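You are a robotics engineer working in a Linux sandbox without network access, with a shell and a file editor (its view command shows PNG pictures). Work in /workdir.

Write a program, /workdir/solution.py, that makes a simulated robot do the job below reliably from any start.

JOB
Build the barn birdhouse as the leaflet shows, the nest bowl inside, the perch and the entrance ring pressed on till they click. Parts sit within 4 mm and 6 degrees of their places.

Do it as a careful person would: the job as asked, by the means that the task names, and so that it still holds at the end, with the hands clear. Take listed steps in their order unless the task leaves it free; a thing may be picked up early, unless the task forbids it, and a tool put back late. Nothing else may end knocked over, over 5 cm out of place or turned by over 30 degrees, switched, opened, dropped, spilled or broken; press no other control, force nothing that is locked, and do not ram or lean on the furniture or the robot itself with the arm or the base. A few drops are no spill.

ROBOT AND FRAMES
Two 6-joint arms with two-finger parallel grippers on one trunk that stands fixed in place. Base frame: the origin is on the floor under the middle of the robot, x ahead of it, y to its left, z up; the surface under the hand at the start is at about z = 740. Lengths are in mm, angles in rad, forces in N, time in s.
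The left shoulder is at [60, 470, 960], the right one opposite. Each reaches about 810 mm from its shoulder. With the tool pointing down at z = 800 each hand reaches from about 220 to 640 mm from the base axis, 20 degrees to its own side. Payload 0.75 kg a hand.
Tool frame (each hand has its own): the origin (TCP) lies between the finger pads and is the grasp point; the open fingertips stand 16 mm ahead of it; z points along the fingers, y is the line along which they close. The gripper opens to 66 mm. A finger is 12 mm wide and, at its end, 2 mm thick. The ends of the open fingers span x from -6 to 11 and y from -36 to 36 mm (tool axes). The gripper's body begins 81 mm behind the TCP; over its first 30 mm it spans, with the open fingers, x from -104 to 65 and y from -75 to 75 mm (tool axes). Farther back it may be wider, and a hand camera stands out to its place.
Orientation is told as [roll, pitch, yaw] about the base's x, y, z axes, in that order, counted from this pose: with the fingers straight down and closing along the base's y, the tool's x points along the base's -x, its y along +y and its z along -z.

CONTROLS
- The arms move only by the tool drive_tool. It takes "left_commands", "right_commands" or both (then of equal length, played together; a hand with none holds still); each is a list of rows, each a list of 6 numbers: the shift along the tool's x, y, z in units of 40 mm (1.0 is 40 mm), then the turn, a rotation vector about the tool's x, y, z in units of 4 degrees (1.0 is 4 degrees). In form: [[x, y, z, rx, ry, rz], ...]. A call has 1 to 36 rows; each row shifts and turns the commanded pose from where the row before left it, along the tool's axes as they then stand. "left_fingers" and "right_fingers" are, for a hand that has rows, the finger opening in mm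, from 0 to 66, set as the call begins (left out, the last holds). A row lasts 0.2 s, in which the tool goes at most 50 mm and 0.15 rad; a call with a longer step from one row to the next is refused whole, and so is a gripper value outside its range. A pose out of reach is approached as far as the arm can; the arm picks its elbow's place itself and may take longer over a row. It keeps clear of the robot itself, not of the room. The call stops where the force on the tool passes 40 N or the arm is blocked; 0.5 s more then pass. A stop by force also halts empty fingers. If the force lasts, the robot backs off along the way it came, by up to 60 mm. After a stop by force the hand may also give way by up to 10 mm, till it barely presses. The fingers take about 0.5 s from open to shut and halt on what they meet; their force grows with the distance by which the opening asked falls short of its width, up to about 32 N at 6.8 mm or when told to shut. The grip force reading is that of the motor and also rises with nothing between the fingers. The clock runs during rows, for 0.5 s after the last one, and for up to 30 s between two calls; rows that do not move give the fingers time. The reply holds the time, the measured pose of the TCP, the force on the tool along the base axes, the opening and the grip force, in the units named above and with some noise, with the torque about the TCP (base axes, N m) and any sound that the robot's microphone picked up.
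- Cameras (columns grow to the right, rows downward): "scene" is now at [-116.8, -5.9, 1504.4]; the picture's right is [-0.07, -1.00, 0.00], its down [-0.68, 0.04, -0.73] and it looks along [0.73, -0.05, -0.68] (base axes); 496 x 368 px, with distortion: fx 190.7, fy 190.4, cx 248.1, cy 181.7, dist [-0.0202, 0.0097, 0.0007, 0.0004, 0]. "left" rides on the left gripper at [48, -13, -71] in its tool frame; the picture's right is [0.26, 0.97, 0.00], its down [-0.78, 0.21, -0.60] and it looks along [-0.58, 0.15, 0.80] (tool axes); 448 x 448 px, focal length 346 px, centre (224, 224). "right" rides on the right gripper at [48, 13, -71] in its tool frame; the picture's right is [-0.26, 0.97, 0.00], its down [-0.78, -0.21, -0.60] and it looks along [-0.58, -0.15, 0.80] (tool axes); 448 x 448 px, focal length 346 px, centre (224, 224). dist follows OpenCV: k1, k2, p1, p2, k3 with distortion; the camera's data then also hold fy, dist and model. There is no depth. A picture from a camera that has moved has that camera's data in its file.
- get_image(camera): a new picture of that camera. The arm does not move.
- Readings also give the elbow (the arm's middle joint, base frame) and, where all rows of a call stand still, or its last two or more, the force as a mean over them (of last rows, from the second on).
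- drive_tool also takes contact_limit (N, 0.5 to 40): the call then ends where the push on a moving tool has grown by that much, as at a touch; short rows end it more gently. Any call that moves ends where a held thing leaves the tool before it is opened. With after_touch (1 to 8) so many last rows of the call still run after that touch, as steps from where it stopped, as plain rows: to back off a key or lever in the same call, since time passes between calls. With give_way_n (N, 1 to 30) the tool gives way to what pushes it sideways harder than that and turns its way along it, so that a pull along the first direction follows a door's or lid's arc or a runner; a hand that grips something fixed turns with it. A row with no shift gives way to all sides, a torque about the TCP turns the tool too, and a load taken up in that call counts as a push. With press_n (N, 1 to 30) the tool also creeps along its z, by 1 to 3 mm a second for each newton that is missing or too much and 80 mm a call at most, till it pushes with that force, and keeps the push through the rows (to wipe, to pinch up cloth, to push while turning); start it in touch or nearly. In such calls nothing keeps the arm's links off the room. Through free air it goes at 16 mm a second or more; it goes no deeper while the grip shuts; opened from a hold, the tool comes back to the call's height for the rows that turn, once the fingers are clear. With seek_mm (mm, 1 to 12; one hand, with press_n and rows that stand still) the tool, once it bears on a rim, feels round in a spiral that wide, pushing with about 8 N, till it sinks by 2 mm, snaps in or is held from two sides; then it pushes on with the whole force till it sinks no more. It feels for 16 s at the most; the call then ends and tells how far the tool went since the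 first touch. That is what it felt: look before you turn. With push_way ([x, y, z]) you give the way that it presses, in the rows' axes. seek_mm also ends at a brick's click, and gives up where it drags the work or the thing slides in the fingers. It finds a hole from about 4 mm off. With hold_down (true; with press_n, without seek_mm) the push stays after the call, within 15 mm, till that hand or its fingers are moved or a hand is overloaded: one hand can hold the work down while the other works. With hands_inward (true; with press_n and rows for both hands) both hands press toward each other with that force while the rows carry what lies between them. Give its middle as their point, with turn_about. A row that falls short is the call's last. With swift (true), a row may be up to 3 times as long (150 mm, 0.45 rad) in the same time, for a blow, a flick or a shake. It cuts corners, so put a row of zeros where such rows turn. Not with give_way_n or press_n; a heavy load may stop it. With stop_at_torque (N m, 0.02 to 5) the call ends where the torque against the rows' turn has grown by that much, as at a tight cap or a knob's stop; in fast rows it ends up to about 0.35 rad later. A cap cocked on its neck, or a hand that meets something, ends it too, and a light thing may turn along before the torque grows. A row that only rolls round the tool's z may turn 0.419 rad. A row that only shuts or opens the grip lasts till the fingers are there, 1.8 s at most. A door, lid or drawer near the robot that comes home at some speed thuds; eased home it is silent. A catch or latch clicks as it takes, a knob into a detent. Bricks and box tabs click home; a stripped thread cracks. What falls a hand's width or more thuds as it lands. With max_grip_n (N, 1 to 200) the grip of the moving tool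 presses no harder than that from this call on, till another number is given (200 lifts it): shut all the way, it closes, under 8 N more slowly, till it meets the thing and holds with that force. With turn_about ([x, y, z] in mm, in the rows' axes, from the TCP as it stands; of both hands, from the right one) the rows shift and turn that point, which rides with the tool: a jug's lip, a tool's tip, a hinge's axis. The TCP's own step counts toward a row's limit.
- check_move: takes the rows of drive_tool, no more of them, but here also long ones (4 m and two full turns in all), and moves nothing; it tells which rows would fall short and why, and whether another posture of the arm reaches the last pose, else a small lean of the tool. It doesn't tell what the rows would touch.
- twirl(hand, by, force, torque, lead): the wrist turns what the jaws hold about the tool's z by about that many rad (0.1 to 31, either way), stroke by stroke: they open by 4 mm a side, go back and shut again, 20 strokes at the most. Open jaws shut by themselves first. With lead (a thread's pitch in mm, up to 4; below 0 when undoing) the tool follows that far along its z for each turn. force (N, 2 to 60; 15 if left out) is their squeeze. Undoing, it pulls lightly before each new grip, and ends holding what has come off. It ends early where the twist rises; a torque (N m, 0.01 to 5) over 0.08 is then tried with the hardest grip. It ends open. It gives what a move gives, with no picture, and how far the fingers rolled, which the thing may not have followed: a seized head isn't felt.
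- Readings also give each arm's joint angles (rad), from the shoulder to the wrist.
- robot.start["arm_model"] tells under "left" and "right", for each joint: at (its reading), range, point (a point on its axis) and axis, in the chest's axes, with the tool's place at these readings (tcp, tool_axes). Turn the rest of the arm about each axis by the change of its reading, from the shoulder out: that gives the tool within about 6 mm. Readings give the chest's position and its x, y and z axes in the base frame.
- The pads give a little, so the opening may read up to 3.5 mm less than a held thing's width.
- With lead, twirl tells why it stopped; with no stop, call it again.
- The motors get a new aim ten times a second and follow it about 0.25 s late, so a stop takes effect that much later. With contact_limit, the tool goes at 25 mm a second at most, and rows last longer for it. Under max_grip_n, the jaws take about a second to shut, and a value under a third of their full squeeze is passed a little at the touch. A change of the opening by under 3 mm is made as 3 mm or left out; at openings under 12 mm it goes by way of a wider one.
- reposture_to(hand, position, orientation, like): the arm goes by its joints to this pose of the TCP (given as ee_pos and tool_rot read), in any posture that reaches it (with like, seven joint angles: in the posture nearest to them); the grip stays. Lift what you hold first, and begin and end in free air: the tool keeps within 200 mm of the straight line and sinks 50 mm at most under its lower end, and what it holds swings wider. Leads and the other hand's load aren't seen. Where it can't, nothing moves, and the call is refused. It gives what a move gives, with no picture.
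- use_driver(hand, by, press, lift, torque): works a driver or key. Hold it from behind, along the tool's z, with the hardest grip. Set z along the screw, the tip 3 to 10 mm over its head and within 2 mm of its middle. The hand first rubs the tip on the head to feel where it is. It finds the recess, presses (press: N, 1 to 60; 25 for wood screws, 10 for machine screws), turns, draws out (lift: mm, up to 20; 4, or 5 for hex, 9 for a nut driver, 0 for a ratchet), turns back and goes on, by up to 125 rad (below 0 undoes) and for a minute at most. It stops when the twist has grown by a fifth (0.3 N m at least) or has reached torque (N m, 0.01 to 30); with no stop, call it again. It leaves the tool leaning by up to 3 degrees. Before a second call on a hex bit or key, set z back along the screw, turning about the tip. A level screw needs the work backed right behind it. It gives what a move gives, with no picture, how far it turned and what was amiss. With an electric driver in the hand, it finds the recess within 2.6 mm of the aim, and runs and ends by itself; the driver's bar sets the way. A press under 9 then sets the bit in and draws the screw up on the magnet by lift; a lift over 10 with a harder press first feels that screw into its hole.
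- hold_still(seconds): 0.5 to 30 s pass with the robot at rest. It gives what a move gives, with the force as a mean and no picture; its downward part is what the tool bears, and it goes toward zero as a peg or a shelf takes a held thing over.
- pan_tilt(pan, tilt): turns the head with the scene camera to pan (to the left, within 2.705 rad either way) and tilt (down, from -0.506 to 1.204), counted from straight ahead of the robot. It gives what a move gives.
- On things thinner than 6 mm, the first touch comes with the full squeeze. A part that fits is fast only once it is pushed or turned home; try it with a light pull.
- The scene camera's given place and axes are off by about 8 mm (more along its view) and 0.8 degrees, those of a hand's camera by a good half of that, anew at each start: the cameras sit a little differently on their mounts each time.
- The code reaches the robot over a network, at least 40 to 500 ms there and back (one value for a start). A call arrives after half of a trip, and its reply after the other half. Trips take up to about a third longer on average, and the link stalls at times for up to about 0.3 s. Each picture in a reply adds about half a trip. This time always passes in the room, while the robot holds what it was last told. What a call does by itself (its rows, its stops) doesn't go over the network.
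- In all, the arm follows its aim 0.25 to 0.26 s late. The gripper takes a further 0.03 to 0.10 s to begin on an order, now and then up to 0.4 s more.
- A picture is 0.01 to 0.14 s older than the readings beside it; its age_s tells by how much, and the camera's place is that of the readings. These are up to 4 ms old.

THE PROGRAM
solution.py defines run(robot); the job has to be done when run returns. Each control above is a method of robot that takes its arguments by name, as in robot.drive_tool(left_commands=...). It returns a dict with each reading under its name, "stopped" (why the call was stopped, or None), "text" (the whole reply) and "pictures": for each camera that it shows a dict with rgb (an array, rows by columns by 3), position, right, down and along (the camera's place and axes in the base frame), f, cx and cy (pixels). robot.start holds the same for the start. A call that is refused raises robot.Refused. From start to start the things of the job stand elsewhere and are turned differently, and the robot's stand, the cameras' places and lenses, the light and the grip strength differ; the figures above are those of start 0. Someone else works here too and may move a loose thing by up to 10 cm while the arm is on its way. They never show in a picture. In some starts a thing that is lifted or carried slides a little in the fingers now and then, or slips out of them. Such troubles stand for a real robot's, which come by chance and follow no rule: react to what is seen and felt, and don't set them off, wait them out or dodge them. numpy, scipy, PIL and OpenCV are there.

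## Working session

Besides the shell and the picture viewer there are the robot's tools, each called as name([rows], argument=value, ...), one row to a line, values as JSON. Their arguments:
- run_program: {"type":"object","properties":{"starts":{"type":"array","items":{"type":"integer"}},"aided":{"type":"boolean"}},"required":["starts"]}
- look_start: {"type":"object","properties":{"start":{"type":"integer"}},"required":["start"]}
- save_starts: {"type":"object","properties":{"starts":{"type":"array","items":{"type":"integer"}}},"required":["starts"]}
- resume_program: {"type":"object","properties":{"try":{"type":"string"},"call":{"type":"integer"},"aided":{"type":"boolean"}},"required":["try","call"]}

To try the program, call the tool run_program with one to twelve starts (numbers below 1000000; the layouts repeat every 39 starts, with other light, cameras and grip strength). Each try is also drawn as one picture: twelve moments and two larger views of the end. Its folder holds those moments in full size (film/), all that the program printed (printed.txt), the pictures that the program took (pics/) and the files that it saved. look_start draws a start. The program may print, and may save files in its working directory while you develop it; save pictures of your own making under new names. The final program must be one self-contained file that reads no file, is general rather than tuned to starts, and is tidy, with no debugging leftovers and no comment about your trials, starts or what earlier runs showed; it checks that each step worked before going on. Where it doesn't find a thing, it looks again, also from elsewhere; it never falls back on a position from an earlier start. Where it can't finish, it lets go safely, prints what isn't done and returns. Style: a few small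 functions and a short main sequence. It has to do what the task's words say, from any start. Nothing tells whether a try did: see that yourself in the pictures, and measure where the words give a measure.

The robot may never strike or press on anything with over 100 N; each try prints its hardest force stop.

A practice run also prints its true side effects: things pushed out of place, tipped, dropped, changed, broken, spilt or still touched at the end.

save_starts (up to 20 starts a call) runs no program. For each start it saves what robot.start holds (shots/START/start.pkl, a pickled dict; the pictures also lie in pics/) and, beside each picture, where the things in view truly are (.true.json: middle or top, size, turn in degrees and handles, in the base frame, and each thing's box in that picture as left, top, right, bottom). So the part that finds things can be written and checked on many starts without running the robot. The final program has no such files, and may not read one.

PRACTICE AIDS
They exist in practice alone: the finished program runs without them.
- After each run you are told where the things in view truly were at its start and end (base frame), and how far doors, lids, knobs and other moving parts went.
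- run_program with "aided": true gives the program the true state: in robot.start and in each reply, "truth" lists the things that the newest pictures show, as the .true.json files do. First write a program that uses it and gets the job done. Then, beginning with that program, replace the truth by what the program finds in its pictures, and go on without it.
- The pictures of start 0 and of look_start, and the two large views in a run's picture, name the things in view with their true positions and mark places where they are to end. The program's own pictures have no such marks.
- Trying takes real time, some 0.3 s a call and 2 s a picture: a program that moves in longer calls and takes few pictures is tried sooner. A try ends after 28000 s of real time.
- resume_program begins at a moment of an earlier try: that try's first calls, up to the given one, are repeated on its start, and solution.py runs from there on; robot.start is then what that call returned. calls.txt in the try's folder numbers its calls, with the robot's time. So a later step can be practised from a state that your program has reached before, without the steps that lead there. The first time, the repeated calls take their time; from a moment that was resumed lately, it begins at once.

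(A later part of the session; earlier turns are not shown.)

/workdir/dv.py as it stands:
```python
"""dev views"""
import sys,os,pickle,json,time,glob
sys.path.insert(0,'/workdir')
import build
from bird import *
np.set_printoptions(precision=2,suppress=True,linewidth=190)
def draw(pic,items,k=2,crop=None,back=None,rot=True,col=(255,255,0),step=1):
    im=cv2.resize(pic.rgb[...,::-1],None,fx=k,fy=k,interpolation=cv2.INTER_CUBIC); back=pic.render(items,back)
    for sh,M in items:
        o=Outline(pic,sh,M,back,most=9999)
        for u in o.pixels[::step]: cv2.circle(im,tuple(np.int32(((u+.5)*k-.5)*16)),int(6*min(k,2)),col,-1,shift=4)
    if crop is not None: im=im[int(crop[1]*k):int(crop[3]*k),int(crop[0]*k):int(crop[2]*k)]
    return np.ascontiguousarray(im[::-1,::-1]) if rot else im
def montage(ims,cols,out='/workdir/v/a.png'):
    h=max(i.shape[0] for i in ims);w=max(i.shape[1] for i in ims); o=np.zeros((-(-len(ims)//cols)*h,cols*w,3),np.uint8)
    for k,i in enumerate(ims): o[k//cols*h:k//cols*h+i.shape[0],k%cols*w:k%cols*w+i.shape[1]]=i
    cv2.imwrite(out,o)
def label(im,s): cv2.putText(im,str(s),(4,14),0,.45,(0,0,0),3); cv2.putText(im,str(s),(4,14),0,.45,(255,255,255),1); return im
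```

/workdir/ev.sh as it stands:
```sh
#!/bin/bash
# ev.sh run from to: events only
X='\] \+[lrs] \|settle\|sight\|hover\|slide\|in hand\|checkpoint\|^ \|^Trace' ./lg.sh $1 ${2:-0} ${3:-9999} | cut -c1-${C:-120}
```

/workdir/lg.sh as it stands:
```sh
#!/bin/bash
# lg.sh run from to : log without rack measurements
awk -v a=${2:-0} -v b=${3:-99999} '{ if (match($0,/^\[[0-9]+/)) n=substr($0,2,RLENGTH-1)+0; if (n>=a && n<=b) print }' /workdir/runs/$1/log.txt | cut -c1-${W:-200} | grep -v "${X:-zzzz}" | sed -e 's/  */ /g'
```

run_program(starts=[234,235,237,239,240,242,244,246,248,252,255,258])

```text
start 234: the program ran to its end; ended at 1462 s after 746 calls; force stops 0; side effects: none; picture: runs/039_start234/film.png
truly, at the start (base frame, mm): birdhouse floor middle [460.0, -33.0, 759.0], turned -103.0 degrees; nest bowl middle [372.0, -174.0, 763.0], turned 97.0 degrees; front gable middle [575.0, 160.0, 820.0], turned -90.0 degrees; flower gable middle [580.0, 305.0, 820.0], turned -90.0 degrees; window wall middle [480.0, 302.0, 804.0], turned -90.0 degrees; roof panel middle [580.0, -275.0, 783.0], turned -170.0 degrees; window wall middle [480.0, 158.0, 804.0], turned -90.0 degrees; roof panel middle [510.0, -275.0, 783.0], turned -170.0 degrees; ridge beam middle [334.0, 244.0, 765.0], turned -87.0 degrees; wooden cupola middle [340.0, 365.0, 763.0], turned -139.0 degrees; cupola roof middle [284.0, 101.0, 758.0], turned 177.0 degrees; rooster vane middle [425.0, -222.0, 772.0], turned -90.0 degrees; entrance ring middle [313.0, -350.0, 752.0], turned 109.0 degrees; wooden perch middle [385.0, -387.0, 752.0], turned -8.0 degrees; birdhouse project board middle [450.0, -20.0, 749.0], turned -90.0 degrees; birdhouse leaflet middle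 [745.0, -21.0, 873.0], turned -88.0 degrees
truly, at the end (base frame, mm): birdhouse floor middle [354.0, 11.0, 759.0], turned 0.0 degrees; front gable middle [355.0, -38.0, 833.0], turned 0.0 degrees; flower gable middle [354.0, 75.0, 833.0], turned 0.0 degrees; roof panel middle [311.0, 20.0, 890.0], turned -179.0 degrees; window wall middle [300.0, 20.0, 817.0], turned -90.0 degrees; roof panel middle [398.0, 21.0, 890.0], turned 1.0 degrees; ridge beam middle [355.0, 22.0, 910.0], turned 1.0 degrees; wooden cupola middle [355.0, 22.0, 936.0], turned 91.0 degrees; cupola roof middle [355.0, 22.0, 958.0], turned -180.0 degrees; rooster vane middle [356.0, 22.0, 984.0], turned 1.0 degrees
ALL DONE []

start 235: the program ran to its end; ended at 1157 s after 593 calls; force stops 0; side effects: none; picture: runs/039_start235/film.png
truly, at the start (base frame, mm): birdhouse floor middle [391.0, -113.0, 759.0], turned -89.0 degrees; nest bowl middle [360.0, -252.0, 763.0], turned -179.0 degrees; front gable middle [577.0, 55.0, 820.0], turned -89.0 degrees; flower gable middle [580.0, 200.0, 820.0], turned -89.0 degrees; window wall middle [480.0, 196.0, 804.0], turned -89.0 degrees; roof panel middle [586.0, -380.0, 783.0], turned -91.0 degrees; window wall middle [481.0, 52.0, 804.0], turned -89.0 degrees; roof panel middle [516.0, -380.0, 783.0], turned -91.0 degrees; ridge beam middle [345.0, 137.0, 765.0], turned -93.0 degrees; wooden cupola middle [407.0, 204.0, 763.0], turned -10.0 degrees; cupola roof middle [299.0, 193.0, 758.0], turned 134.0 degrees; rooster vane middle [430.0, -328.0, 772.0], turned -89.0 degrees; entrance ring middle [320.0, -333.0, 752.0], turned 151.0 degrees; wooden perch middle [477.0, -453.0, 752.0], turned 133.0 degrees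; birdhouse project board middle [453.0, -126.0, 749.0], turned -89.0 degrees
truly, at the end (base frame, mm): birdhouse floor middle [354.0, 1.0, 759.0], turned 0.0 degrees; front gable middle [355.0, -47.0, 833.0], turned 0.0 degrees; flower gable middle [354.0, 66.0, 833.0], turned 0.0 degrees; roof panel middle [311.0, 12.0, 890.0], turned -180.0 degrees; window wall middle [301.0, 12.0, 817.0], turned -90.0 degrees; roof panel middle [398.0, 11.0, 890.0], turned 0.0 degrees; ridge beam middle [354.0, 12.0, 910.0], turned -180.0 degrees; wooden cupola middle [355.0, 12.0, 936.0], turned 89.0 degrees; cupola roof middle [355.0, 12.0, 958.0], turned 180.0 degrees; rooster vane middle [356.0, 12.0, 984.0], turned 0.0 degrees
ALL DONE []

start 237: the program ran to its end; ended at 1504 s after 677 calls; force stops 0; side effects: none; picture: runs/039_start237/film.png
truly, at the start (base frame, mm): birdhouse floor middle [394.0, -40.0, 759.0], turned -171.0 degrees; nest bowl middle [648.0, -60.0, 763.0], turned -109.0 degrees; front gable middle [625.0, 160.0, 820.0], turned -90.0 degrees; flower gable middle [630.0, 305.0, 820.0], turned -90.0 degrees; window wall middle [530.0, 302.0, 804.0], turned -90.0 degrees; roof panel middle [630.0, -275.0, 783.0], turned -22.0 degrees; window wall middle [530.0, 158.0, 804.0], turned -90.0 degrees; roof panel middle [560.0, -275.0, 783.0], turned -22.0 degrees; ridge beam middle [438.0, 161.0, 765.0], turned 22.0 degrees; cupola roof middle [422.0, 281.0, 758.0], turned -93.0 degrees; rooster vane middle [475.0, -222.0, 772.0], turned -90.0 degrees; entrance ring middle [481.0, -305.0, 752.0], turned -138.0 degrees; birdhouse project board middle [500.0, -20.0, 749.0], turned -90.0 degrees
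truly, at the end (base frame, mm): birdhouse floor middle [403.0, 3.0, 759.0], turned 0.0 degrees; front gable middle [403.0, -46.0, 833.0], turned 0.0 degrees; flower gable middle [403.0, 67.0, 833.0], turned 0.0 degrees; roof panel middle [360.0, 12.0, 890.0], turned -180.0 degrees; window wall middle [349.0, 12.0, 817.0], turned -90.0 degrees; roof panel middle [446.0, 13.0, 890.0], turned 0.0 degrees; ridge beam middle [403.0, 12.0, 910.0], turned 0.0 degrees; wooden cupola middle [403.0, 12.0, 936.0], turned 0.0 degrees; cupola roof middle [403.0, 12.0, 958.0], turned 0.0 degrees; rooster vane middle [404.0, 12.0, 984.0], turned 0.0 degrees
ALL DONE []

start 239: the program ran to its end; ended at 1546 s after 770 calls; force stops 0; side effects: none; picture: runs/039_start239/film.png
truly, at the start (base frame, mm): birdhouse floor middle [567.0, -2.0, 759.0], turned -96.0 degrees; nest bowl middle [407.0, -119.0, 763.0], turned -98.0 degrees; front gable middle [621.0, 208.0, 820.0], turned -89.0 degrees; flower gable middle [622.0, 353.0, 820.0], turned -89.0 degrees; window wall middle [522.0, 348.0, 804.0], turned -89.0 degrees; roof panel middle [635.0, -227.0, 783.0], turned -175.0 degrees; window wall middle [525.0, 204.0, 804.0], turned -89.0 degrees; roof panel middle [565.0, -228.0, 783.0], turned -175.0 degrees; ridge beam middle [446.0, 204.0, 765.0], turned 137.0 degrees; wooden cupola middle [373.0, 384.0, 763.0], turned -115.0 degrees; cupola roof middle [328.0, -64.0, 758.0], turned -103.0 degrees; rooster vane middle [478.0, -177.0, 772.0], turned -89.0 degrees; entrance ring middle [329.0, -132.0, 751.0], turned -160.0 degrees; wooden perch middle [535.0, -312.0, 752.0], turned 80.0 degrees; birdhouse project board middle [499.0, 25.0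, 749.0], turned -89.0 degrees
truly, at the end (base frame, mm): birdhouse floor middle [386.0, -9.0, 759.0], turned -3.0 degrees; front gable middle [383.0, -58.0, 833.0], turned -3.0 degrees; flower gable middle [389.0, 55.0, 833.0], turned -3.0 degrees; roof panel middle [343.0, 3.0, 890.0], turned 177.0 degrees; window wall middle [332.0, 4.0, 817.0], turned -93.0 degrees; roof panel middle [429.0, -1.0, 890.0], turned -3.0 degrees; ridge beam middle [386.0, 0.0, 910.0], turned 177.0 degrees; wooden cupola middle [386.0, 0.0, 936.0], turned -3.0 degrees; cupola roof middle [386.0, 0.0, 958.0], turned -2.0 degrees; rooster vane middle [387.0, 0.0, 984.0], turned -2.0 degrees
floor: the floor is not where it was
ALL DONE []

start 240: the program ran to its end; ended at 1411 s after 669 calls; force stops 0; side effects: none; picture: runs/039_start240/film.png
truly, at the start (base frame, mm): birdhouse floor middle [412.0, 23.0, 759.0], turned -90.0 degrees; nest bowl middle [586.0, 25.0, 763.0], turned -127.0 degrees; front gable middle [569.0, 202.0, 820.0], turned -90.0 degrees; flower gable middle [574.0, 347.0, 820.0], turned -90.0 degrees; window wall middle [474.0, 345.0, 804.0], turned -90.0 degrees; roof panel middle [571.0, -233.0, 783.0], turned -158.0 degrees; window wall middle [473.0, 201.0, 804.0], turned -90.0 degrees; roof panel middle [501.0, -233.0, 783.0], turned -158.0 degrees; ridge beam middle [362.0, 292.0, 765.0], turned 179.0 degrees; wooden cupola middle [324.0, 415.0, 763.0], turned -120.0 degrees; cupola roof middle [276.0, 5.0, 758.0], turned -28.0 degrees; rooster vane middle [416.0, -179.0, 772.0], turned -90.0 degrees; entrance ring middle [332.0, -198.0, 752.0], turned 113.0 degrees; wooden perch middle [321.0, -288.0, 752.0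], turned 67.0 degrees; birdhouse project board middle [442.0, 23.0, 749.0], turned -90.0 degrees; birdhouse leaflet middle [761.0, 4.0, 873.0], turned -86.0 degrees
truly, at the end (base frame, mm): birdhouse floor middle [340.0, 5.0, 759.0], turned 0.0 degrees; front gable middle [340.0, -43.0, 833.0], turned 0.0 degrees; flower gable middle [340.0, 69.0, 833.0], turned 0.0 degrees; roof panel middle [297.0, 15.0, 890.0], turned -180.0 degrees; window wall middle [287.0, 16.0, 817.0], turned -90.0 degrees; roof panel middle [383.0, 15.0, 890.0], turned 0.0 degrees; ridge beam middle [340.0, 15.0, 910.0], turned 0.0 degrees; wooden cupola middle [340.0, 15.0, 936.0], turned 90.0 degrees; cupola roof middle [340.0, 14.0, 958.0], turned 0.0 degrees; rooster vane middle [342.0, 14.0, 984.0], turned 0.0 degrees
floor: the floor is not where it was
ALL DONE []

start 242: the program ran to its end; ended at 1370 s after 687 calls; force stops 0; side effects: none; picture: runs/039_start242/film.png
truly, at the start (base frame, mm): birdhouse floor middle [488.0, -46.0, 759.0], turned 104.0 degrees; nest bowl middle [392.0, -187.0, 763.0], turned -90.0 degrees; front gable middle [627.0, 153.0, 820.0], turned -90.0 degrees; flower gable middle [632.0, 298.0, 820.0], turned -90.0 degrees; window wall middle [532.0, 295.0, 804.0], turned -90.0 degrees; roof panel middle [632.0, -282.0, 783.0], turned -168.0 degrees; window wall middle [532.0, 151.0, 804.0], turned -90.0 degrees; roof panel middle [562.0, -282.0, 783.0], turned -168.0 degrees; ridge beam middle [402.0, 210.0, 765.0], turned 115.0 degrees; wooden cupola middle [484.0, 347.0, 763.0], turned 93.0 degrees; cupola roof middle [352.0, 100.0, 758.0], turned 144.0 degrees; rooster vane middle [477.0, -228.0, 772.0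], turned -90.0 degrees; entrance ring middle [375.0, -295.0, 752.0], turned -22.0 degrees; wooden perch middle [434.0, -407.0, 752.0], turned -74.0 degrees; birdhouse project board middle [502.0, -27.0, 749.0], turned -90.0 degrees
truly, at the end (base frame, mm): birdhouse floor middle [405.0, 1.0, 759.0], turned -1.0 degrees; front gable middle [405.0, -48.0, 833.0], turned -1.0 degrees; flower gable middle [406.0, 65.0, 833.0], turned -1.0 degrees; roof panel middle [362.0, 11.0, 890.0], turned 179.0 degrees; window wall middle [351.0, 11.0, 817.0], turned -91.0 degrees; roof panel middle [448.0, 10.0, 890.0], turned -1.0 degrees; ridge beam middle [405.0, 10.0, 910.0], turned 179.0 degrees; wooden cupola middle [406.0, 10.0, 936.0], turned -90.0 degrees; cupola roof middle [405.0, 11.0, 958.0], turned 0.0 degrees; rooster vane middle [407.0, 11.0, 984.0], turned 0.0 degrees
ALL DONE []

start 244: the program ran to its end; ended at 1507 s after 704 calls; force stops 0; side effects: none; picture: runs/039_start244/film.png
truly, at the start (base frame, mm): birdhouse floor middle [470.0, -20.0, 759.0], turned -90.0 degrees; nest bowl middle [390.0, -180.0, 763.0], turned -90.0 degrees; front gable middle [625.0, 160.0, 820.0], turned -90.0 degrees; flower gable middle [630.0, 305.0, 820.0], turned -90.0 degrees; window wall middle [530.0, 302.0, 804.0], turned -90.0 degrees; roof panel middle [630.0, -275.0, 783.0], turned -157.0 degrees; window wall middle [530.0, 158.0, 804.0], turned -90.0 degrees; roof panel middle [560.0, -275.0, 783.0], turned -157.0 degrees; ridge beam middle [440.0, 230.0, 765.0], turned 0.0 degrees; wooden cupola middle [493.0, 348.0, 763.0], turned 42.0 degrees; cupola roof middle [340.0, 351.0, 758.0], turned 70.0 degrees; rooster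 vane middle [475.0, -222.0, 772.0], turned -90.0 degrees; entrance ring middle [331.0, -261.0, 752.0], turned -116.0 degrees; wooden perch middle [509.0, -316.0, 752.0], turned -136.0 degrees; birdhouse project board middle [500.0, -20.0, 749.0], turned -90.0 degrees
truly, at the end (base frame, mm): birdhouse floor middle [403.0, -1.0, 759.0], turned -1.0 degrees; front gable middle [401.0, -50.0, 833.0], turned -1.0 degrees; flower gable middle [403.0, 63.0, 833.0], turned -1.0 degrees; roof panel middle [359.0, 9.0, 890.0], turned 179.0 degrees; window wall middle [349.0, 10.0, 817.0], turned -91.0 degrees; roof panel middle [446.0, 8.0, 890.0], turned -1.0 degrees; ridge beam middle [402.0, 9.0, 910.0], turned -1.0 degrees; wooden cupola middle [403.0, 9.0, 936.0], turned -91.0 degrees; cupola roof middle [403.0, 9.0, 958.0], turned -180.0 degrees; rooster vane middle [404.0, 10.0, 984.0], turned 0.0 degrees
ALL DONE []

start 246: the program ran to its end; ended at 1463 s after 766 calls; force stops 1, the hardest at 40 N; side effects: none; picture: runs/039_start246/film.png
truly, at the start (base frame, mm): birdhouse floor middle [530.0, -36.0, 759.0], turned -167.0 degrees; nest bowl middle [389.0, 54.0, 763.0], turned -97.0 degrees; front gable middle [622.0, 159.0, 820.0], turned -90.0 degrees; flower gable middle [626.0, 304.0, 820.0], turned -90.0 degrees; window wall middle [526.0, 301.0, 804.0], turned -90.0 degrees; roof panel middle [628.0, -276.0, 783.0], turned -173.0 degrees; window wall middle [526.0, 157.0, 804.0], turned -90.0 degrees; roof panel middle [558.0, -276.0, 783.0], turned -173.0 degrees; ridge beam middle [434.0, 177.0, 765.0], turned -123.0 degrees; wooden cupola middle [356.0, 361.0, 763.0], turned -103.0 degrees; cupola roof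 middle [365.0, -82.0, 758.0], turned -47.0 degrees; rooster vane middle [472.0, -223.0, 772.0], turned -90.0 degrees; entrance ring middle [357.0, -301.0, 752.0], turned -161.0 degrees; birdhouse project board middle [497.0, -21.0, 749.0], turned -90.0 degrees
truly, at the end (base frame, mm): birdhouse floor middle [402.0, -1.0, 759.0], turned 0.0 degrees; front gable middle [402.0, -50.0, 833.0], turned 0.0 degrees; flower gable middle [402.0, 63.0, 833.0], turned 0.0 degrees; roof panel middle [359.0, 9.0, 890.0], turned 180.0 degrees; window wall middle [349.0, 9.0, 817.0], turned -90.0 degrees; roof panel middle [445.0, 9.0, 890.0], turned 0.0 degrees; ridge beam middle [402.0, 10.0, 910.0], turned 180.0 degrees; wooden cupola middle [403.0, 10.0, 936.0], turned 0.0 degrees; cupola roof middle [403.0, 10.0, 958.0], turned 0.0 degrees; rooster vane middle [404.0, 10.0, 984.0], turned 0.0 degrees
ALL DONE []

start 248: the program ran to its end; ended at 1472 s after 613 calls; force stops 1, the hardest at 40 N; side effects: bird ridge on the floor; picture: runs/039_start248/film.png
truly, at the start (base frame, mm): birdhouse floor middle [597.0, -29.0, 759.0], turned 178.0 degrees; nest bowl middle [392.0, -149.0, 763.0], turned 136.0 degrees; front gable middle [625.0, 210.0, 820.0], turned -90.0 degrees; flower gable middle [630.0, 355.0, 820.0], turned -90.0 degrees; window wall middle [530.0, 352.0, 804.0], turned -90.0 degrees; roof panel middle [630.0, -225.0, 783.0], turned -180.0 degrees; window wall middle [530.0, 208.0, 804.0], turned -90.0 degrees; roof panel middle [560.0, -225.0, 783.0], turned -180.0 degrees; ridge beam middle [297.0, 290.0, 747.0], turned 176.0 degrees; wooden cupola middle [386.0, 373.0, 763.0], turned -104.0 degrees; rooster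 vane middle [475.0, -172.0, 772.0], turned -90.0 degrees; entrance ring middle [361.0, -303.0, 752.0], turned 1.0 degrees; wooden perch middle [459.0, -316.0, 752.0], turned 2.0 degrees; birdhouse project board middle [500.0, 30.0, 749.0], turned -90.0 degrees
truly, at the end (base frame, mm): birdhouse floor middle [405.0, -5.0, 759.0], turned 0.0 degrees; front gable middle [405.0, -54.0, 833.0], turned 0.0 degrees; flower gable middle [406.0, 59.0, 833.0], turned -1.0 degrees; window wall middle [459.0, 5.0, 817.0], turned -91.0 degrees; roof panel middle [630.0, -225.0, 783.0], turned 9.0 degrees; window wall middle [351.0, 5.0, 817.0], turned -91.0 degrees; roof panel middle [560.0, -225.0, 783.0], turned 9.0 degrees; wooden cupola middle [386.0, 373.0, 763.0], turned -104.0 degrees; cupola roof middle [668.0, 383.0, 758.0], turned 4.0 degrees; rooster vane middle [475.0, -171.0, 772.0], turned -90.0 degrees; entrance ring middle [405.0, -59.0, 860.0], turned 180.0 degrees; wooden perch middle [405.0, -71.0, 818.0], turned 0.0 degrees
beam: the fingers missed the beam
beam: the beam is not where it was
beam: the beam is not where it was
beam: the beam is not where it was
beam: the beam is not where it was
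beam: the beam is not where it was
FAILED Lost('the beam is not where it was')

start 252: the program ran to its end; ended at 364 s after 124 calls; force stops 0; side effects: none; picture: runs/039_start252/film.png
truly, at the start (base frame, mm): birdhouse floor middle [404.0, -129.0, 759.0], turned 89.0 degrees; nest bowl middle [561.0, -225.0, 763.0], turned 56.0 degrees; front gable middle [574.0, 50.0, 820.0], turned -90.0 degrees; flower gable middle [579.0, 195.0, 820.0], turned -90.0 degrees; window wall middle [479.0, 192.0, 804.0], turned -90.0 degrees; roof panel middle [578.0, -385.0, 783.0], turned -159.0 degrees; window wall middle [478.0, 48.0, 804.0], turned -90.0 degrees; roof panel middle [508.0, -385.0, 783.0], turned -159.0 degrees; ridge beam middle [426.0, 93.0, 765.0], turned 17.0 degrees; wooden cupola middle [534.0, 257.0, 763.0], turned -119.0 degrees; cupola roof middle [627.0, 142.0, 757.0], turned 33.0 degrees; rooster vane middle [423.0, -331.0, 772.0], turned -90.0 degrees; entrance ring middle [271.0, -184.0, 751.0], turned -80.0 degrees; wooden perch middle [461.0, -439.0, 752.0], turned 28.0 degrees; birdhouse project board middle [448.0, -130.0, 749.0], turned -90.0 degrees
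truly, at the end (base frame, mm): birdhouse floor middle [439.0, -33.0, 765.0], turned 43.0 degrees; nest bowl middle [561.0, -225.0, 763.0], turned 56.0 degrees; front gable middle [580.0, 50.0, 820.0], turned -90.0 degrees; flower gable middle [585.0, 198.0, 821.0], turned -90.0 degrees; window wall middle [479.0, 192.0, 804.0], turned -90.0 degrees; roof panel middle [578.0, -385.0, 783.0], turned -160.0 degrees; window wall middle [535.0, 112.0, 792.0], turned -43.0 degrees; roof panel middle [508.0, -385.0, 783.0], turned -160.0 degrees; ridge beam middle [368.0, -453.0, 765.0], turned 59.0 degrees; wooden cupola middle [534.0, 257.0, 763.0], turned -119.0 degrees; cupola roof middle [627.0, 142.0, 757.0], turned 33.0 degrees; rooster vane middle [423.0, -331.0, 772.0], turned -90.0 degrees; entrance ring middle [271.0, -184.0, 751.0], turned -80.0 degrees; wooden perch middle [461.0, -439.0, 753.0], turned 28.0 degrees
floor: the floor is not where it was
floor: the floor is not where it was
floor: the floor is not where it was
floor: the floor is not where it was
floor: the floor is not where it was
floor: the floor is not where it was
FAILED Lost('the floor is not where it was')

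start 255: the program ran to its end; ended at 1566 s after 832 calls; force stops 0; side effects: none; picture: runs/039_start255/film.png
truly, at the start (base frame, mm): birdhouse floor middle [563.0, -175.0, 759.0], turned -108.0 degrees; nest bowl middle [457.0, -7.0, 763.0], turned 94.0 degrees; front gable middle [625.0, 60.0, 820.0], turned -90.0 degrees; flower gable middle [630.0, 205.0, 820.0], turned -90.0 degrees; window wall middle [530.0, 202.0, 804.0], turned -90.0 degrees; roof panel middle [630.0, -375.0, 783.0], turned -179.0 degrees; window wall middle [530.0, 58.0, 804.0], turned -90.0 degrees; roof panel middle [560.0, -375.0, 783.0], turned -179.0 degrees; ridge beam middle [297.0, 140.0, 747.0], turned -177.0 degrees; wooden cupola middle [578.0, 294.0, 761.0], turned -3.0 degrees; cupola roof middle [322.0, 17.0, 757.0], turned -27.0 degrees; rooster vane middle [475.0, -321.0, 772.0], turned -90.0 degrees; entrance ring middle [422.0, -370.0, 752.0], turned -94.0 degrees; wooden perch middle [511.0, -492.0, 752.0], turned 169.0 degrees; birdhouse project board middle [500.0, -120.0, 749.0], turned -90.0 degrees
truly, at the end (base frame, mm): birdhouse floor middle [391.0, -4.0, 759.0], turned -3.0 degrees; front gable middle [389.0, -53.0, 833.0], turned -3.0 degrees; flower gable middle [394.0, 60.0, 833.0], turned -3.0 degrees; roof panel middle [349.0, 8.0, 890.0], turned 177.0 degrees; window wall middle [338.0, 8.0, 817.0], turned -93.0 degrees; roof panel middle [435.0, 3.0, 890.0], turned -3.0 degrees; ridge beam middle [392.0, 7.0, 910.0], turned 177.0 degrees; wooden cupola middle [392.0, 7.0, 936.0], turned 177.0 degrees; cupola roof middle [392.0, 7.0, 958.0], turned 178.0 degrees; rooster vane middle [394.0, 7.0, 984.0],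 turned -2.0 degrees
cupola: the cupola is not where it was
ALL DONE []

start 258: the program ran to its end; ended at 1633 s after 819 calls; force stops 0; side effects: none; picture: runs/039_start258/film.png
truly, at the start (base frame, mm): birdhouse floor middle [420.0, 30.0, 759.0], turned -90.0 degrees; nest bowl middle [370.0, -94.0, 763.0], turned 87.0 degrees; front gable middle [575.0, 210.0, 820.0], turned -90.0 degrees; flower gable middle [580.0, 355.0, 820.0], turned -90.0 degrees; window wall middle [480.0, 352.0, 804.0], turned -90.0 degrees; roof panel middle [580.0, -225.0, 783.0], turned -160.0 degrees; window wall middle [480.0, 208.0, 804.0], turned -90.0 degrees; roof panel middle [510.0, -225.0, 783.0], turned -160.0 degrees; ridge beam middle [418.0, 214.0, 765.0], turned 165.0 degrees; wooden cupola middle [435.0, 380.0, 763.0], turned -153.0 degrees; cupola roof middle [340.0, 237.0, 758.0], turned 30.0 degrees; rooster vane middle [425.0, -172.0, 772.0], turned -90.0 degrees; entrance ring middle [288.0, -255.0, 752.0], turned -67.0 degrees; wooden perch middle [378.0, -273.0, 752.0], turned -180.0 degrees; birdhouse project board middle [450.0, 30.0, 749.0], turned -90.0 degrees
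truly, at the end (base frame, mm): birdhouse floor middle [351.0, -2.0, 759.0], turned 1.0 degrees; front gable middle [352.0, -51.0, 833.0], turned 1.0 degrees; flower gable middle [350.0, 62.0, 833.0], turned 1.0 degrees; roof panel middle [308.0, 8.0, 890.0], turned -179.0 degrees; window wall middle [297.0, 8.0, 817.0], turned -89.0 degrees; roof panel middle [394.0, 8.0, 890.0], turned 1.0 degrees; ridge beam middle [351.0, 8.0, 910.0], turned -179.0 degrees; wooden cupola middle [351.0, 8.0, 936.0], turned -89.0 degrees; cupola roof middle [351.0, 8.0, 958.0], turned -179.0 degrees; rooster vane middle [353.0, 9.0, 984.0], turned 2.0 degrees
floor: the floor is not where it was
first panel: the first panel does not go in
hat: the hat is not where it was
ALL DONE []
```

```bash
cd /workdir; for s in 252 239 240 258; do echo == $s; n=$(grep -m1 "TROUBLE" runs/039_start$s/log.txt | sed 's/\[\([0-9]*\).*/\1/'); X='settle\|\] \+[lrs] \(bowl\|ring\|near\|far\|flow\|fro\|beam\|cup\|hat\|per\|van\|fir\|sec\)' ./lg.sh 039_start$s $((n-14)) $((n+8)) | cut -c1-190; done
```

```text
== 252
[88 287s] plan floor right 9.9 z [ 0. 0.17 -0.98]
[90 294s] r floor: ok q0.70 f0.75 n284 s0.6 d0.3/0.1
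[92 296s] r floor: ok q0.67 f0.72 n264 s1.2 d0.4/0.1
[96 303s] entered [-0.27 1.28 -0.87 -0.06 -0.08 -0.09]
[97 305s] gripped floor 26.9 [-0.3 1.28 -0.68 -0.09 -0.09 0.02]
[98 306s] skid [0.69 0.91 1.23 0.13 1.13 0.63]
[100 309s] r floor: ok q0.62 f0.69 n191 s2.7 d2.6/0.3
[100 309s] in hand floor 26.9 [-0.26 2.38 0.32 -0.12 -0.09 0.22]
[101 315s] !! drive_tool stopped in row 21 (right hand): the held thing left the tool; the commanded pose is now the measured one None time: 315.2 | left_ee_pos: [260.4, 420.4, 1061.8] | lef
[101 315s] TROUBLE the floor is not where it was
[105 324s] r floor: NO q0.11 f0.23 n289 s1.8 d3.1/6.9 x1
[105 324s] spot score floor 0.53
[105 324s] r spot floor: [439. -21. 772.] yaw 44 (1.0s)
[105 324s] r floor: ok q0.44 f0.67 n344 s0.8 d0.2/0.1
[105 324s] board [ 455.28 -124.49 745.99 0.09 -0.1 0.63]
[105 324s] plan floor right 11.3 z [ 0.34 0. -0.94]
[107 330s] r floor: NO q0.18 f0.65 n299 s2.9 d1.8/0.3
[107 330s] TROUBLE the floor is not where it was
[109 333s] r floor: ok q0.37 f0.70 n336 s2.3 d1.1/0.3
[109 333s] r floor: ok q0.38 f0.71 n338 s0.9 d0.2/0.0
[109 333s] board [ 455.18 -124.45 745.94 0.13 -0.07 0.63]
[109 333s] plan floor right 11.3 z [ 0.34 0. -0.94]
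== 239
[73 221s] gripped hat 25.4 [-0.17 -0.61 0.65 0.35 -0.07 0.22]
[75 223s] in hand hat 25.4 [ 0.03 0.18 -1.12 -1.03 0.57 -0.49]
[80 235s] set down [ 0.54 1.14 0.1 0.21 -0.5 0.35]
[83 238s] plan floor right -5.4 z [ 0. 0.62 -0.79]
[83 238s] relay floor left 2.4857927713266132 [423.47 6.05 771.7 ]
[86 254s] l floor: NO q0.07 f0.26 n346 s2.8 d7.1/0.2 x1
[86 254s] TROUBLE the floor is not where it was
[88 259s] l floor: NO q0.09 f0.25 n335 s2.4 d6.1/0.2 x1
[88 259s] spot score floor 0.88
[88 259s] l spot floor: [531. -30. 772.] yaw -96 (0.9s)
[88 259s] l floor: ok q0.84 f0.78 n293 s0.2 d0.1/0.0
[88 259s] board [502.21 33.69 745.23 -0.02 0.19 1.73]
[88 259s] plan floor right 4.6 z [ 0. 0.62 -0.79]
[91 273s] r floor: ok q0.81 f0.76 n259 s1.2 d0.6/0.2
[93 275s] r floor: ok q0.74 f0.71 n303 s0.6 d0.3/0.1
== 240
[44 151s] gripped hat 25.1 [-0.35 -0.19 0.08 0.28 0.08 0.12]
[46 154s] in hand hat 25.1 [-0.02 0.24 0.97 -0.45 0.31 -0.2 ]
[51 168s] set down [-0.6 0.9 -0.46 0.33 0.24 -0.07]
[54 172s] plan floor left 9.1 z [ 0.34 -0. -0.94]
[57 181s] l floor: NO q0.07 f0.29 n316 s2.9 d16.1/0.7 x2
[57 181s] TROUBLE the floor is not where it was
[60 191s] l floor: NO q0.06 f0.23 n330 s0.8 d1.8/0.2 x1
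[60 191s] spot score floor 0.85
[60 191s] l spot floor: [390. -61. 772.] yaw -89 (1.7s)
[60 191s] l floor: ok q0.80 f0.77 n328 s0.5 d0.2/0.0
[60 191s] board [443.89 21.17 744.85 -0.11 0.12 -1.54]
[60 191s] plan floor right 9.7 z [ 0. 0.17 -0.98]
[64 207s] r floor: ok q0.78 f0.76 n275 s1.1 d0.4/0.2
== 258
[54 177s] plan floor left 7.8 z [ 0.34 -0. -0.94]
[56 184s] l floor: ok q0.69 f0.75 n314 s2.2 d0.5/0.3
[58 186s] l floor: ok q0.63 f0.74 n267 s1.1 d0.1/0.1
[61 191s] entered [-0.59 -0.2 0.3 0.03 -0.04 -0.07]
[62 193s] gripped floor 27.0 [0.7 0.82 0.54 0.05 0.08 0.2 ]
[63 194s] skid [-0.83 0.93 1.24 -0.32 0.74 -2.2 ]
[65 197s] l floor: ok q0.56 f0.67 n198 s3.1 d2.7/1.0
[65 197s] in hand floor 27.0 [-0.23 -2.6 -0.2 0.47 -0.24 -0.73]
[67 211s] !! drive_tool stopped in row 18 (left hand): the held thing left the tool; the commanded pose is now the measured one None time: 211.1 | left_ee_pos: [373.4, -25.4, 873.9] | left_t
[67 211s] TROUBLE the floor is not where it was
[71 220s] l floor: NO q0.08 f0.29 n297 s3.2 d5.5/7.1 x1
[71 220s] spot score floor 0.92
[71 220s] l spot floor: [373. -24. 772.] yaw 41 (0.8s)
[71 220s] l floor: ok q0.80 f0.74 n342 s0.6 d0.0/0.2
[71 220s] board [450.98 33.34 747.41 0.31 -0.49 0.25]
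[71 220s] plan floor right 9.9 z [ 0. 0.17 -0.98]
[74 230s] r floor: ok q0.64 f0.64 n269 s1.8 d0.8/0.2
```

```bash
cd /workdir && grep -H "left the tool" runs/0[23]*/log.txt | cut -c1-110; awk '$1>=96 && $1<=103' runs/039_start252/moves.txt | cut -c1-150;  awk '$1>=61 && $1<=69' runs/039_start258/moves.txt | cut -c1-150; sed -n '100,102p' runs/039_start252/calls.txt | cut -c1-300; python lk.py 039_start252 100 105 107 c=3
```

```text
runs/032_start139/log.txt:[71 218s]   !! drive_tool stopped in row 4 (right hand): the held thing left the too
runs/033_start187/log.txt:[98 299s]   !! drive_tool stopped in row 5 (right hand): the held thing left the too
runs/033_start190/log.txt:[446 991s]   !! drive_tool stopped in row 5 (right hand): the held thing left the to
runs/038_start198/log.txt:[262 594s]   !! drive_tool stopped in row 3 (left hand): the held thing left the too
runs/039_start252/log.txt:[101 315s]   !! drive_tool stopped in row 21 (right hand): the held thing left the t
runs/039_start258/log.txt:[67 211s]   !! drive_tool stopped in row 18 (left hand): the held thing left the too
96 303.0 drive_tool right 6 [ 403.2 -165.3  783.9] F [2. 1. 3.] w 37.0 q [0.651, 0.922, 1.24, 0.188, 1.166, 0.588]
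97 304.6 drive_tool right 4 [ 403.2 -165.3  783.7] F [-5. -2.  0.] w 26.9 q [0.651, 0.923, 1.24, 0.189, 1.165, 0.589]
98 305.8 drive_tool right 2 [ 402.7 -165.3  792.1] F [ -0.   0. -10.] w 26.9 q [0.65, 0.908, 1.236, 0.19, 1.188, 0.595]
99 308.6 drive_tool right 10 [ 403.  -166.6  832.2] F [ -1.   0. -10.] w 26.9 q [0.647, 0.837, 1.217, 0.186, 1.279, 0.614]
101 315.2 drive_tool right 36 [378.3 -62.  916.3] F [-1. -1. -1.] w 0.0 q [0.846, 0.701, 1.15, 0.178, 1.14, 1.689]
102 316.7 drive_tool right 4 [378.3 -62.1 916.3] F [2. 3. 2.] w 33.0 q [0.846, 0.7, 1.15, 0.178, 1.14, 1.689]
103 319.1 drive_tool right 8 [375.7 -74.6 951.6] F [-0.  0. -6.] w 33.0 q [0.834, 0.64, 1.127, 0.169, 1.236, 1.694]
61 191.4 drive_tool left 6 [400.1  39.7 775.4] F [-5.  6.  4.] w 36.9 q [-0.819, 0.952, 1.243, -0.362, 0.698, -2.193]
62 193.0 drive_tool left 4 [399.1  38.4 775.6] F [-4.  4.  4.] w 27.0 q [-0.822, 0.951, 1.243, -0.363, 0.696, -2.19]
63 194.3 drive_tool left 2 [398.1  38.7 782.2] F [  1.   0. -10.] w 27.0 q [-0.825, 0.937, 1.243, -0.347, 0.713, -2.209]
64 197.0 drive_tool left 10 [396.4  38.5 821.9] F [  0.  -0. -10.] w 27.0 q [-0.828, 0.861, 1.235, -0.317, 0.793, -2.251]
66 206.4 drive_tool left 36 [408.7  -9.8 936.9] F [-4.  9. -5.] w 27.0 q [-1.062, 0.798, 0.997, 0.444, 0.968, 0.09]
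67 211.1 drive_tool left 31 [373.4 -25.4 873.9] F [ 3. -5.  1.] w 0.0 q [-1.115, 0.917, 0.96, 0.382, 1.011, 1.15]
68 212.7 drive_tool left 4 [371.5 -25.2 870.6] F [ 2. -5. -1.] w 33.0 q [-1.115, 0.918, 0.968, 0.374, 1.003, 1.153]
69 215.1 drive_tool left 8 [349.4 -22.6 905.8] F [  5. -11.  -1.] w 33.0 q [-1.147, 0.839, 0.984, 0.355, 1.08, 1.159]
100 308.8 s get_image
101 315.2 s drive_tool
102 316.7 s drive_tool
```

View /workdir/v/a.png

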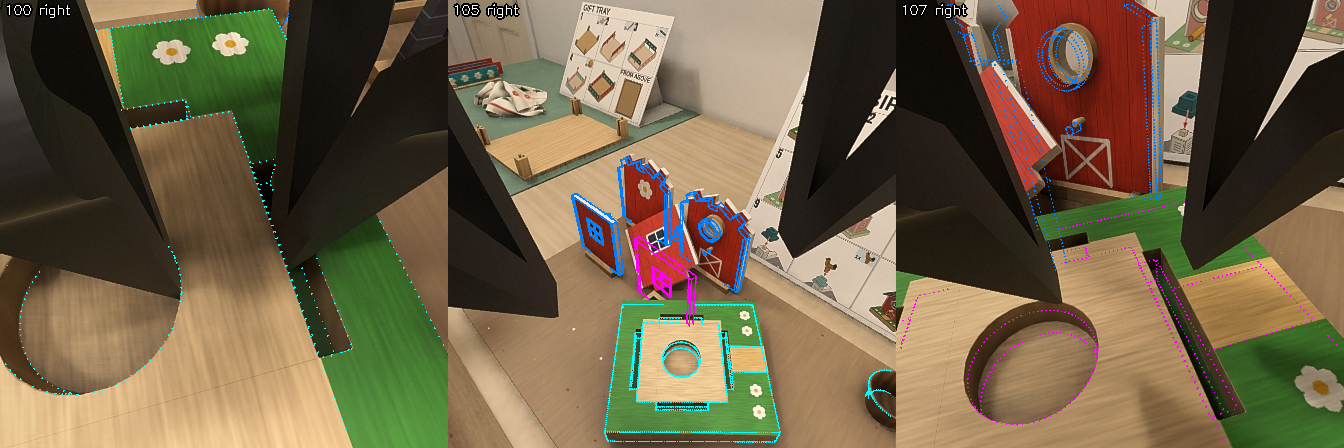

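```bash
cd /workdir && n=$(grep -m1 "plan beam" runs/039_start248/log.txt | sed 's/\[\([0-9]*\).*/\1/'); X='zzz' ./lg.sh 039_start248 $n $((n+40)) | grep -v "\] [lrs] \(floor\|bowl\|ring\|near\|far\|flow\|fro\|cup\|hat\|per\|van\|fir\|sec\)" | cut -c1-170 | head -50; grep -H '!!' runs/039_start24[68]/log.txt | grep -v snap | cut -c1-220;  n=$(grep -m1 "relay beam" runs/039_start255/log.txt | sed 's/\[\([0-9]*\).*/\1/'); ./ev.sh 039_start255 $n $((n+45))
```

```text
[398 880s] sight [-0.1 0.33 -5.56 0.03 -0.16 0.72] 5.5
[398 880s] splay False
[398 880s] == checkpoint ring
[398 880s] plan beam left -0.2 z [-0. -0.17 -0.98]
[398 880s] relay beam left 11.836336238613123 [370.38 258.18 750.76]
[401 902s] l beam: ok q0.83 f0.87 n328 s1.4 d0.3/0.4
[403 905s] l beam: ok q0.69 f0.76 n240 s1.0 d0.3/0.3
[405 908s] settle 0 [ 5.32 -1.58 -2.69 -0.49 -0.89 1.27] 7.5
[406 909s] settle 1 [ 4.61 -0.59 -0.93 -1. -1.81 0.99] 10.1
[407 911s] settle 1 [ 4.98 -0.94 -1.91 -0.99 -1.82 0.92] 12.8
[408 913s] settle 1 [ 5.13 -1.18 -2.14 -1.28 -2. 0.65] 15.4
[409 914s] settle 1 [ 5.08 -1.05 -1.98 -1.38 -2.4 0.72] 17.7
[410 916s] settle 0 [ 4.96 -1.2 -2.37 -0.61 -1.01 1. ] 8.3
[411 917s] settle 1 [ 4.42 -0.38 -1.1 -0.9 -1.42 0.4 ] 8.6
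[412 919s] gripped beam 0.0 [ 3.48 1.51 1.46 -1.13 1.2 1.08]
[414 922s] !! drive_tool None thud, thud, thud time: 922.5 | left_ee_pos: [290.4, 279.8, 808.3] | left_tool_rot: [-0.065, -0.051, -0.037] | left_ft_force: [-0.6, 0.2, -5.
[414 922s] TROUBLE the fingers missed the beam
[414 922s] plan beam left -0.5 z [-0. -0.17 -0.98]
[414 922s] relay beam left 11.836336576888922 [370.38 258.18 750.76]
[416 931s] l beam: NO q0.08 f0.29 n303 s3.2 d5.6/4.8 x1
[416 931s] TROUBLE the beam is not where it was
[418 935s] spot score beam 0
[421 945s] spot score beam 0
[424 957s] spot score beam 0
[426 960s] spot score beam 0
[429 972s] spot score beam 0
[431 976s] spot score beam 0
[434 987s] spot score beam 0
[436 990s] spot score beam 0
[438 996s] spot score beam 0.15
runs/039_start246/log.txt:[96 260s]   !! drive_tool stopped in row 2 (right hand): the force on the tool passed its limit at 40 N (the readings are from after the stop); the commanded pose is now the measured one None ti
runs/039_start248/log.txt:[414 922s]   !! drive_tool None thud, thud, thud time: 922.5 | left_ee_pos: [290.4, 279.8, 808.3] | left_tool_rot: [-0.065, -0.051, -0.037] | left_ft_force: [-0.6, 0.2, -5.0] | left_moment: [-0.
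runs/039_start248/log.txt:[560 1334s]   !! drive_tool stopped in row 8 (right hand): the arm was blocked (hand on something outside); the commanded pose is now the measured one None time: 1334.4 | left_ee_pos: [261.4, 40
runs/039_start248/log.txt:[561 1336s]   !! drive_tool stopped in row 7 (right hand): the arm was blocked (hand on something outside); the commanded pose is now the measured one None time: 1336.5 | left_ee_pos: [261.4, 40
runs/039_start248/log.txt:[562 1339s]   !! drive_tool stopped in row 9 (right hand): the arm was blocked; the commanded pose is now the measured one None time: 1338.8 | left_ee_pos: [261.5, 407.2, 1067.4] | left_tool_rot
runs/039_start248/log.txt:[563 1341s]   !! drive_tool stopped in row 6 (right hand): the force on the tool passed its limit at 40 N (the readings are from after the stop); the commanded pose is now the measured one None 
runs/039_start248/log.txt:[564 1342s]   !! drive_tool stopped in row 6 (right hand): the arm was blocked (hand on something outside); the commanded pose is now the measured one None time: 1342.4 | left_ee_pos: [261.5, 40
runs/039_start248/log.txt:[565 1344s]   !! drive_tool stopped in row 8 (right hand): the arm was blocked (hand on something outside); the commanded pose is now the measured one None time: 1344.5 | left_ee_pos: [261.5, 40
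runs/039_start248/log.txt:[566 1347s]   !! drive_tool stopped in row 8 (right hand): the arm was blocked (hand on something outside); the commanded pose is now the measured one None time: 1346.7 | left_ee_pos: [261.5, 40
runs/039_start248/log.txt:[567 1349s]   !! drive_tool stopped in row 7 (right hand): the arm was blocked; the commanded pose is now the measured one None time: 1348.7 | left_ee_pos: [261.5, 407.3, 1067.5] | left_tool_rot
runs/039_start248/log.txt:[568 1351s]   !! drive_tool stopped in row 9 (right hand): the arm was blocked (hand on something outside); the commanded pose is now the measured one None time: 1351.2 | left_ee_pos: [261.5, 40
[49 171s] spot score cupola 0.96
[49 171s] relay beam left 11.265160654305273 [421.34 156.07 753.16]
[56 187s] gripped beam 8.8 [ 0.01 0.26 -0.11 -0.02 -0.09 0.21]
[63 202s] set down [ 0.92 0.53 -1.55 0.1 0.27 0.03]
[66 206s] relay beam left 6.778496798130435 [421.3 156.03 749.98]
[74 220s] gripped beam 8.8 [ 0.45 -1.06 0.23 0.19 0.26 -0.07]
[82 237s] set down [ 0.83 -0.83 -1.37 0.22 0.03 -0.37]
[85 241s] relay bowl right 10.727695662614611 [ 380.91 -168.82 746.27]
```

```bash
cd /workdir && python lk.py 039_start248 401 403 416 c=3; awk '$1>=400 && $1<=415 || $1>=553 && $1<=575' runs/039_start248/moves.txt | cut -c1-150; grep "beam" runs/039_start248/log.txt | head -12 | cut -c1-100; ./lg.sh 039_start246 88 99 | cut -c1-200
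```

```text
400 902.3 drive_tool left 24 [288.6 282.5 814.4] F [ 4. -5. -3.] w 37.2 q [-0.666, 0.321, 2.16, -0.056, 0.586, -0.622]
402 904.7 drive_tool left 7 [283.8 286.8 782.5] F [0. 0. 4.] w 37.2 q [-0.669, 0.419, 2.185, -0.053, 0.483, -0.626]
404 906.7 drive_tool left 5 [280.1 285.4 765.9] F [-14.  -1.  20.] w 37.2 q [-0.682, 0.473, 2.196, -0.057, 0.418, -0.647]
405 907.7 drive_tool left 2 [276.  287.6 757. ] F [-19.   4.  15.] w 36.9 q [-0.681, 0.504, 2.196, -0.073, 0.408, -0.642]
406 909.4 drive_tool left 5 [276.6 286.2 758.6] F [-15.   0.  18.] w 37.2 q [-0.681, 0.507, 2.178, -0.076, 0.442, -0.634]
407 911.1 drive_tool left 5 [276.3 286.6 757.6] F [-15.  -2.  17.] w 36.9 q [-0.68, 0.51, 2.18, -0.077, 0.438, -0.632]
408 912.8 drive_tool left 5 [276.1 286.7 757.3] F [-20.  -2.  16.] w 36.9 q [-0.682, 0.512, 2.176, -0.071, 0.444, -0.634]
409 914.4 drive_tool left 5 [276.2 286.5 757.4] F [-26.   4.  16.] w 37.2 q [-0.68, 0.514, 2.171, -0.077, 0.454, -0.628]
410 915.5 drive_tool left 2 [276.3 287.1 757.3] F [-21.  -5.   8.] w 36.9 q [-0.682, 0.505, 2.192, -0.071, 0.414, -0.64]
411 917.2 drive_tool left 5 [276.7 286.  758.5] F [-24.   1.  19.] w 37.2 q [-0.683, 0.505, 2.182, -0.071, 0.433, -0.631]
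412 918.7 drive_tool left 4 [277.4 287.2 758.2] F [-19.   1.   6.] w 0.0 q [-0.682, 0.506, 2.183, -0.058, 0.431, -0.616]
413 920.2 drive_tool left 4 [276.1 283.9 757.9] F [-24.  -2.   8.] w 36.3 q [-0.693, 0.507, 2.183, -0.064, 0.425, -0.628]
414 922.5 drive_tool left 8 [290.4 279.8 808.3] F [-1.  0. -5.] w 36.9 q [-0.676, 0.345, 2.156, -0.041, 0.562, -0.603]
415 931.4 drive_tool left 2 [288.3 282.3 808.6] F [ 5. -4. -2.] w 36.9 q [-0.668, 0.336, 2.169, -0.056, 0.556, -0.602]
553 1320.5 drive_tool left 24 [ 261.4  407.2 1067.5] F [6. 0. 2.] w 66.0 q [-0.253, -0.466, 1.945, -0.053, 1.413, -0.025]
554 1326.7 drive_tool right 27 [ 629.6 -470.9  970. ] F [-8.  1.  0.] w 66.0 q [-0.008, 0.543, 1.364, 0.034, 0.537, 2.831]
556 1329.0 drive_tool right 6 [ 677.6 -432.3  975. ] F [-11.   0.  -1.] w 66.0 q [0.054, 0.711, 1.066, 0.033, 0.685, 2.605]
558 1331.9 drive_tool right 9 [ 715.1 -571.   974.7] F [-22.  22.  -0.] w 66.0 q [-0.168, 0.9, 0.735, 0.067, 0.839, 2.601]
560 1334.4 drive_tool right 9 [ 590.1 -561.7  967.5] F [-10.   2.  -1.] w 66.0 q [-0.204, 0.692, 0.993, 0.093, 1.232, 2.444]
561 1336.5 drive_tool right 8 [ 575.5 -562.9  968.2] F [-0. -0.  0.] w 66.0 q [-0.202, 0.675, 1.01, 0.065, 1.284, 2.434]
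562 1338.8 drive_tool right 10 [ 569.2 -562.4  971.5] F [-5.  1. -2.] w 66.0 q [-0.204, 0.659, 1.024, 0.067, 1.298, 2.45]
563 1340.6 drive_tool right 9 [ 572.8 -554.1  979.2] F [10. -3.  4.] w 66.0 q [-0.226, 0.716, 0.907, 0.169, 1.429, 2.34]
564 1342.4 drive_tool right 12 [ 572.6 -548.9  982.7] F [ 7. -1.  2.] w 66.0 q [-0.234, 0.729, 0.877, 0.214, 1.469, 2.333]
565 1344.5 drive_tool right 17 [ 571.8 -546.7  984.7] F [ 3. -1.  1.] w 66.0 q [-0.238, 0.735, 0.864, 0.235, 1.492, 2.333]
566 1346.7 drive_tool right 9 [ 572.7 -562.8  976. ] F [-6.  0. -2.] w 66.0 q [-0.201, 0.656, 1.016, 0.06, 1.29, 2.656]
567 1348.7 drive_tool right 8 [ 571.8 -564.9  976.4] F [ 3. -1.  1.] w 66.0 q [-0.197, 0.657, 1.012, 0.036, 1.296, 2.699]
568 1351.2 drive_tool right 11 [ 572.8 -566.2  975.9] F [ 5. -1.  2.] w 66.0 q [-0.192, 0.655, 1.016, 0.019, 1.284, 2.712]
569 1353.1 drive_tool right 6 [ 597.8 -581.8  977.3] F [ 0. 18. -2.] w 66.0 q [-0.155, 0.652, 1.049, -0.155, 1.108, 2.711]
571 1355.8 drive_tool right 8 [ 646.5 -524.1  991.7] F [-5.  1.  0.] w 66.0 q [-0.103, 0.664, 1.034, 0.041, 0.903, 2.155]
573 1360.1 drive_tool right 16 [ 486.8 -309.3  949.3] F [ 4. -0. -3.] w 66.0 q [0.121, 0.639, 1.238, 0.577, 1.442, 1.331]
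575 1364.9 drive_tool right 18 [ 255.7 -426.6 1064.9] F [4. 1. 4.] w 66.0 q [0.25, -0.48, 1.956, -0.033, 1.449, -0.031]
[14 50s] spot score beam 0
[17 60s] spot score beam 0
[19 65s] spot score beam 0
[28 109s] spot score beam 0
[31 121s] spot score beam 0
[34 132s] spot score beam 0
[36 135s] spot score beam 0
[39 150s] spot score beam 0
[41 153s] spot score beam 0.99
[41 153s]     l spot beam: [300. 295. 746.] yaw -169 (6.2s)
[53 191s]     l beam: ok q0.80 f0.65 n232 s1.8 d0.4/0.5
[398 880s] plan beam left -0.2 z [-0.   -0.17 -0.98]
[89 236s] r floor: ok q0.63 f0.64 n205 s3.1 d3.0/2.1
[89 236s] in hand floor 27.0 [-2.36 -2.52 0.36 -1.29 0.99 -1.3 ]
[92 252s] r floor: ok q0.65 f0.67 n205 s0.3 d0.2/0.2
[94 256s] settle 1 [-0.02 -0.92 0.75 -0.92 0.17 0.42] -7.9
[95 259s] set down [ 0.21 1.57 0.02 0.24 0.08 -0.31]
[96 260s] !! drive_tool stopped in row 2 (right hand): the force on the tool passed its limit at 40 N (the readings are from after the stop); the commanded pose is now the measured one None time: 25
[99 263s] r floor: ok q0.65 f0.72 n329 s2.0 d5.5/0.4
[99 263s] plan floor right 10.4 z [ 0. 0.62 -0.79]
```

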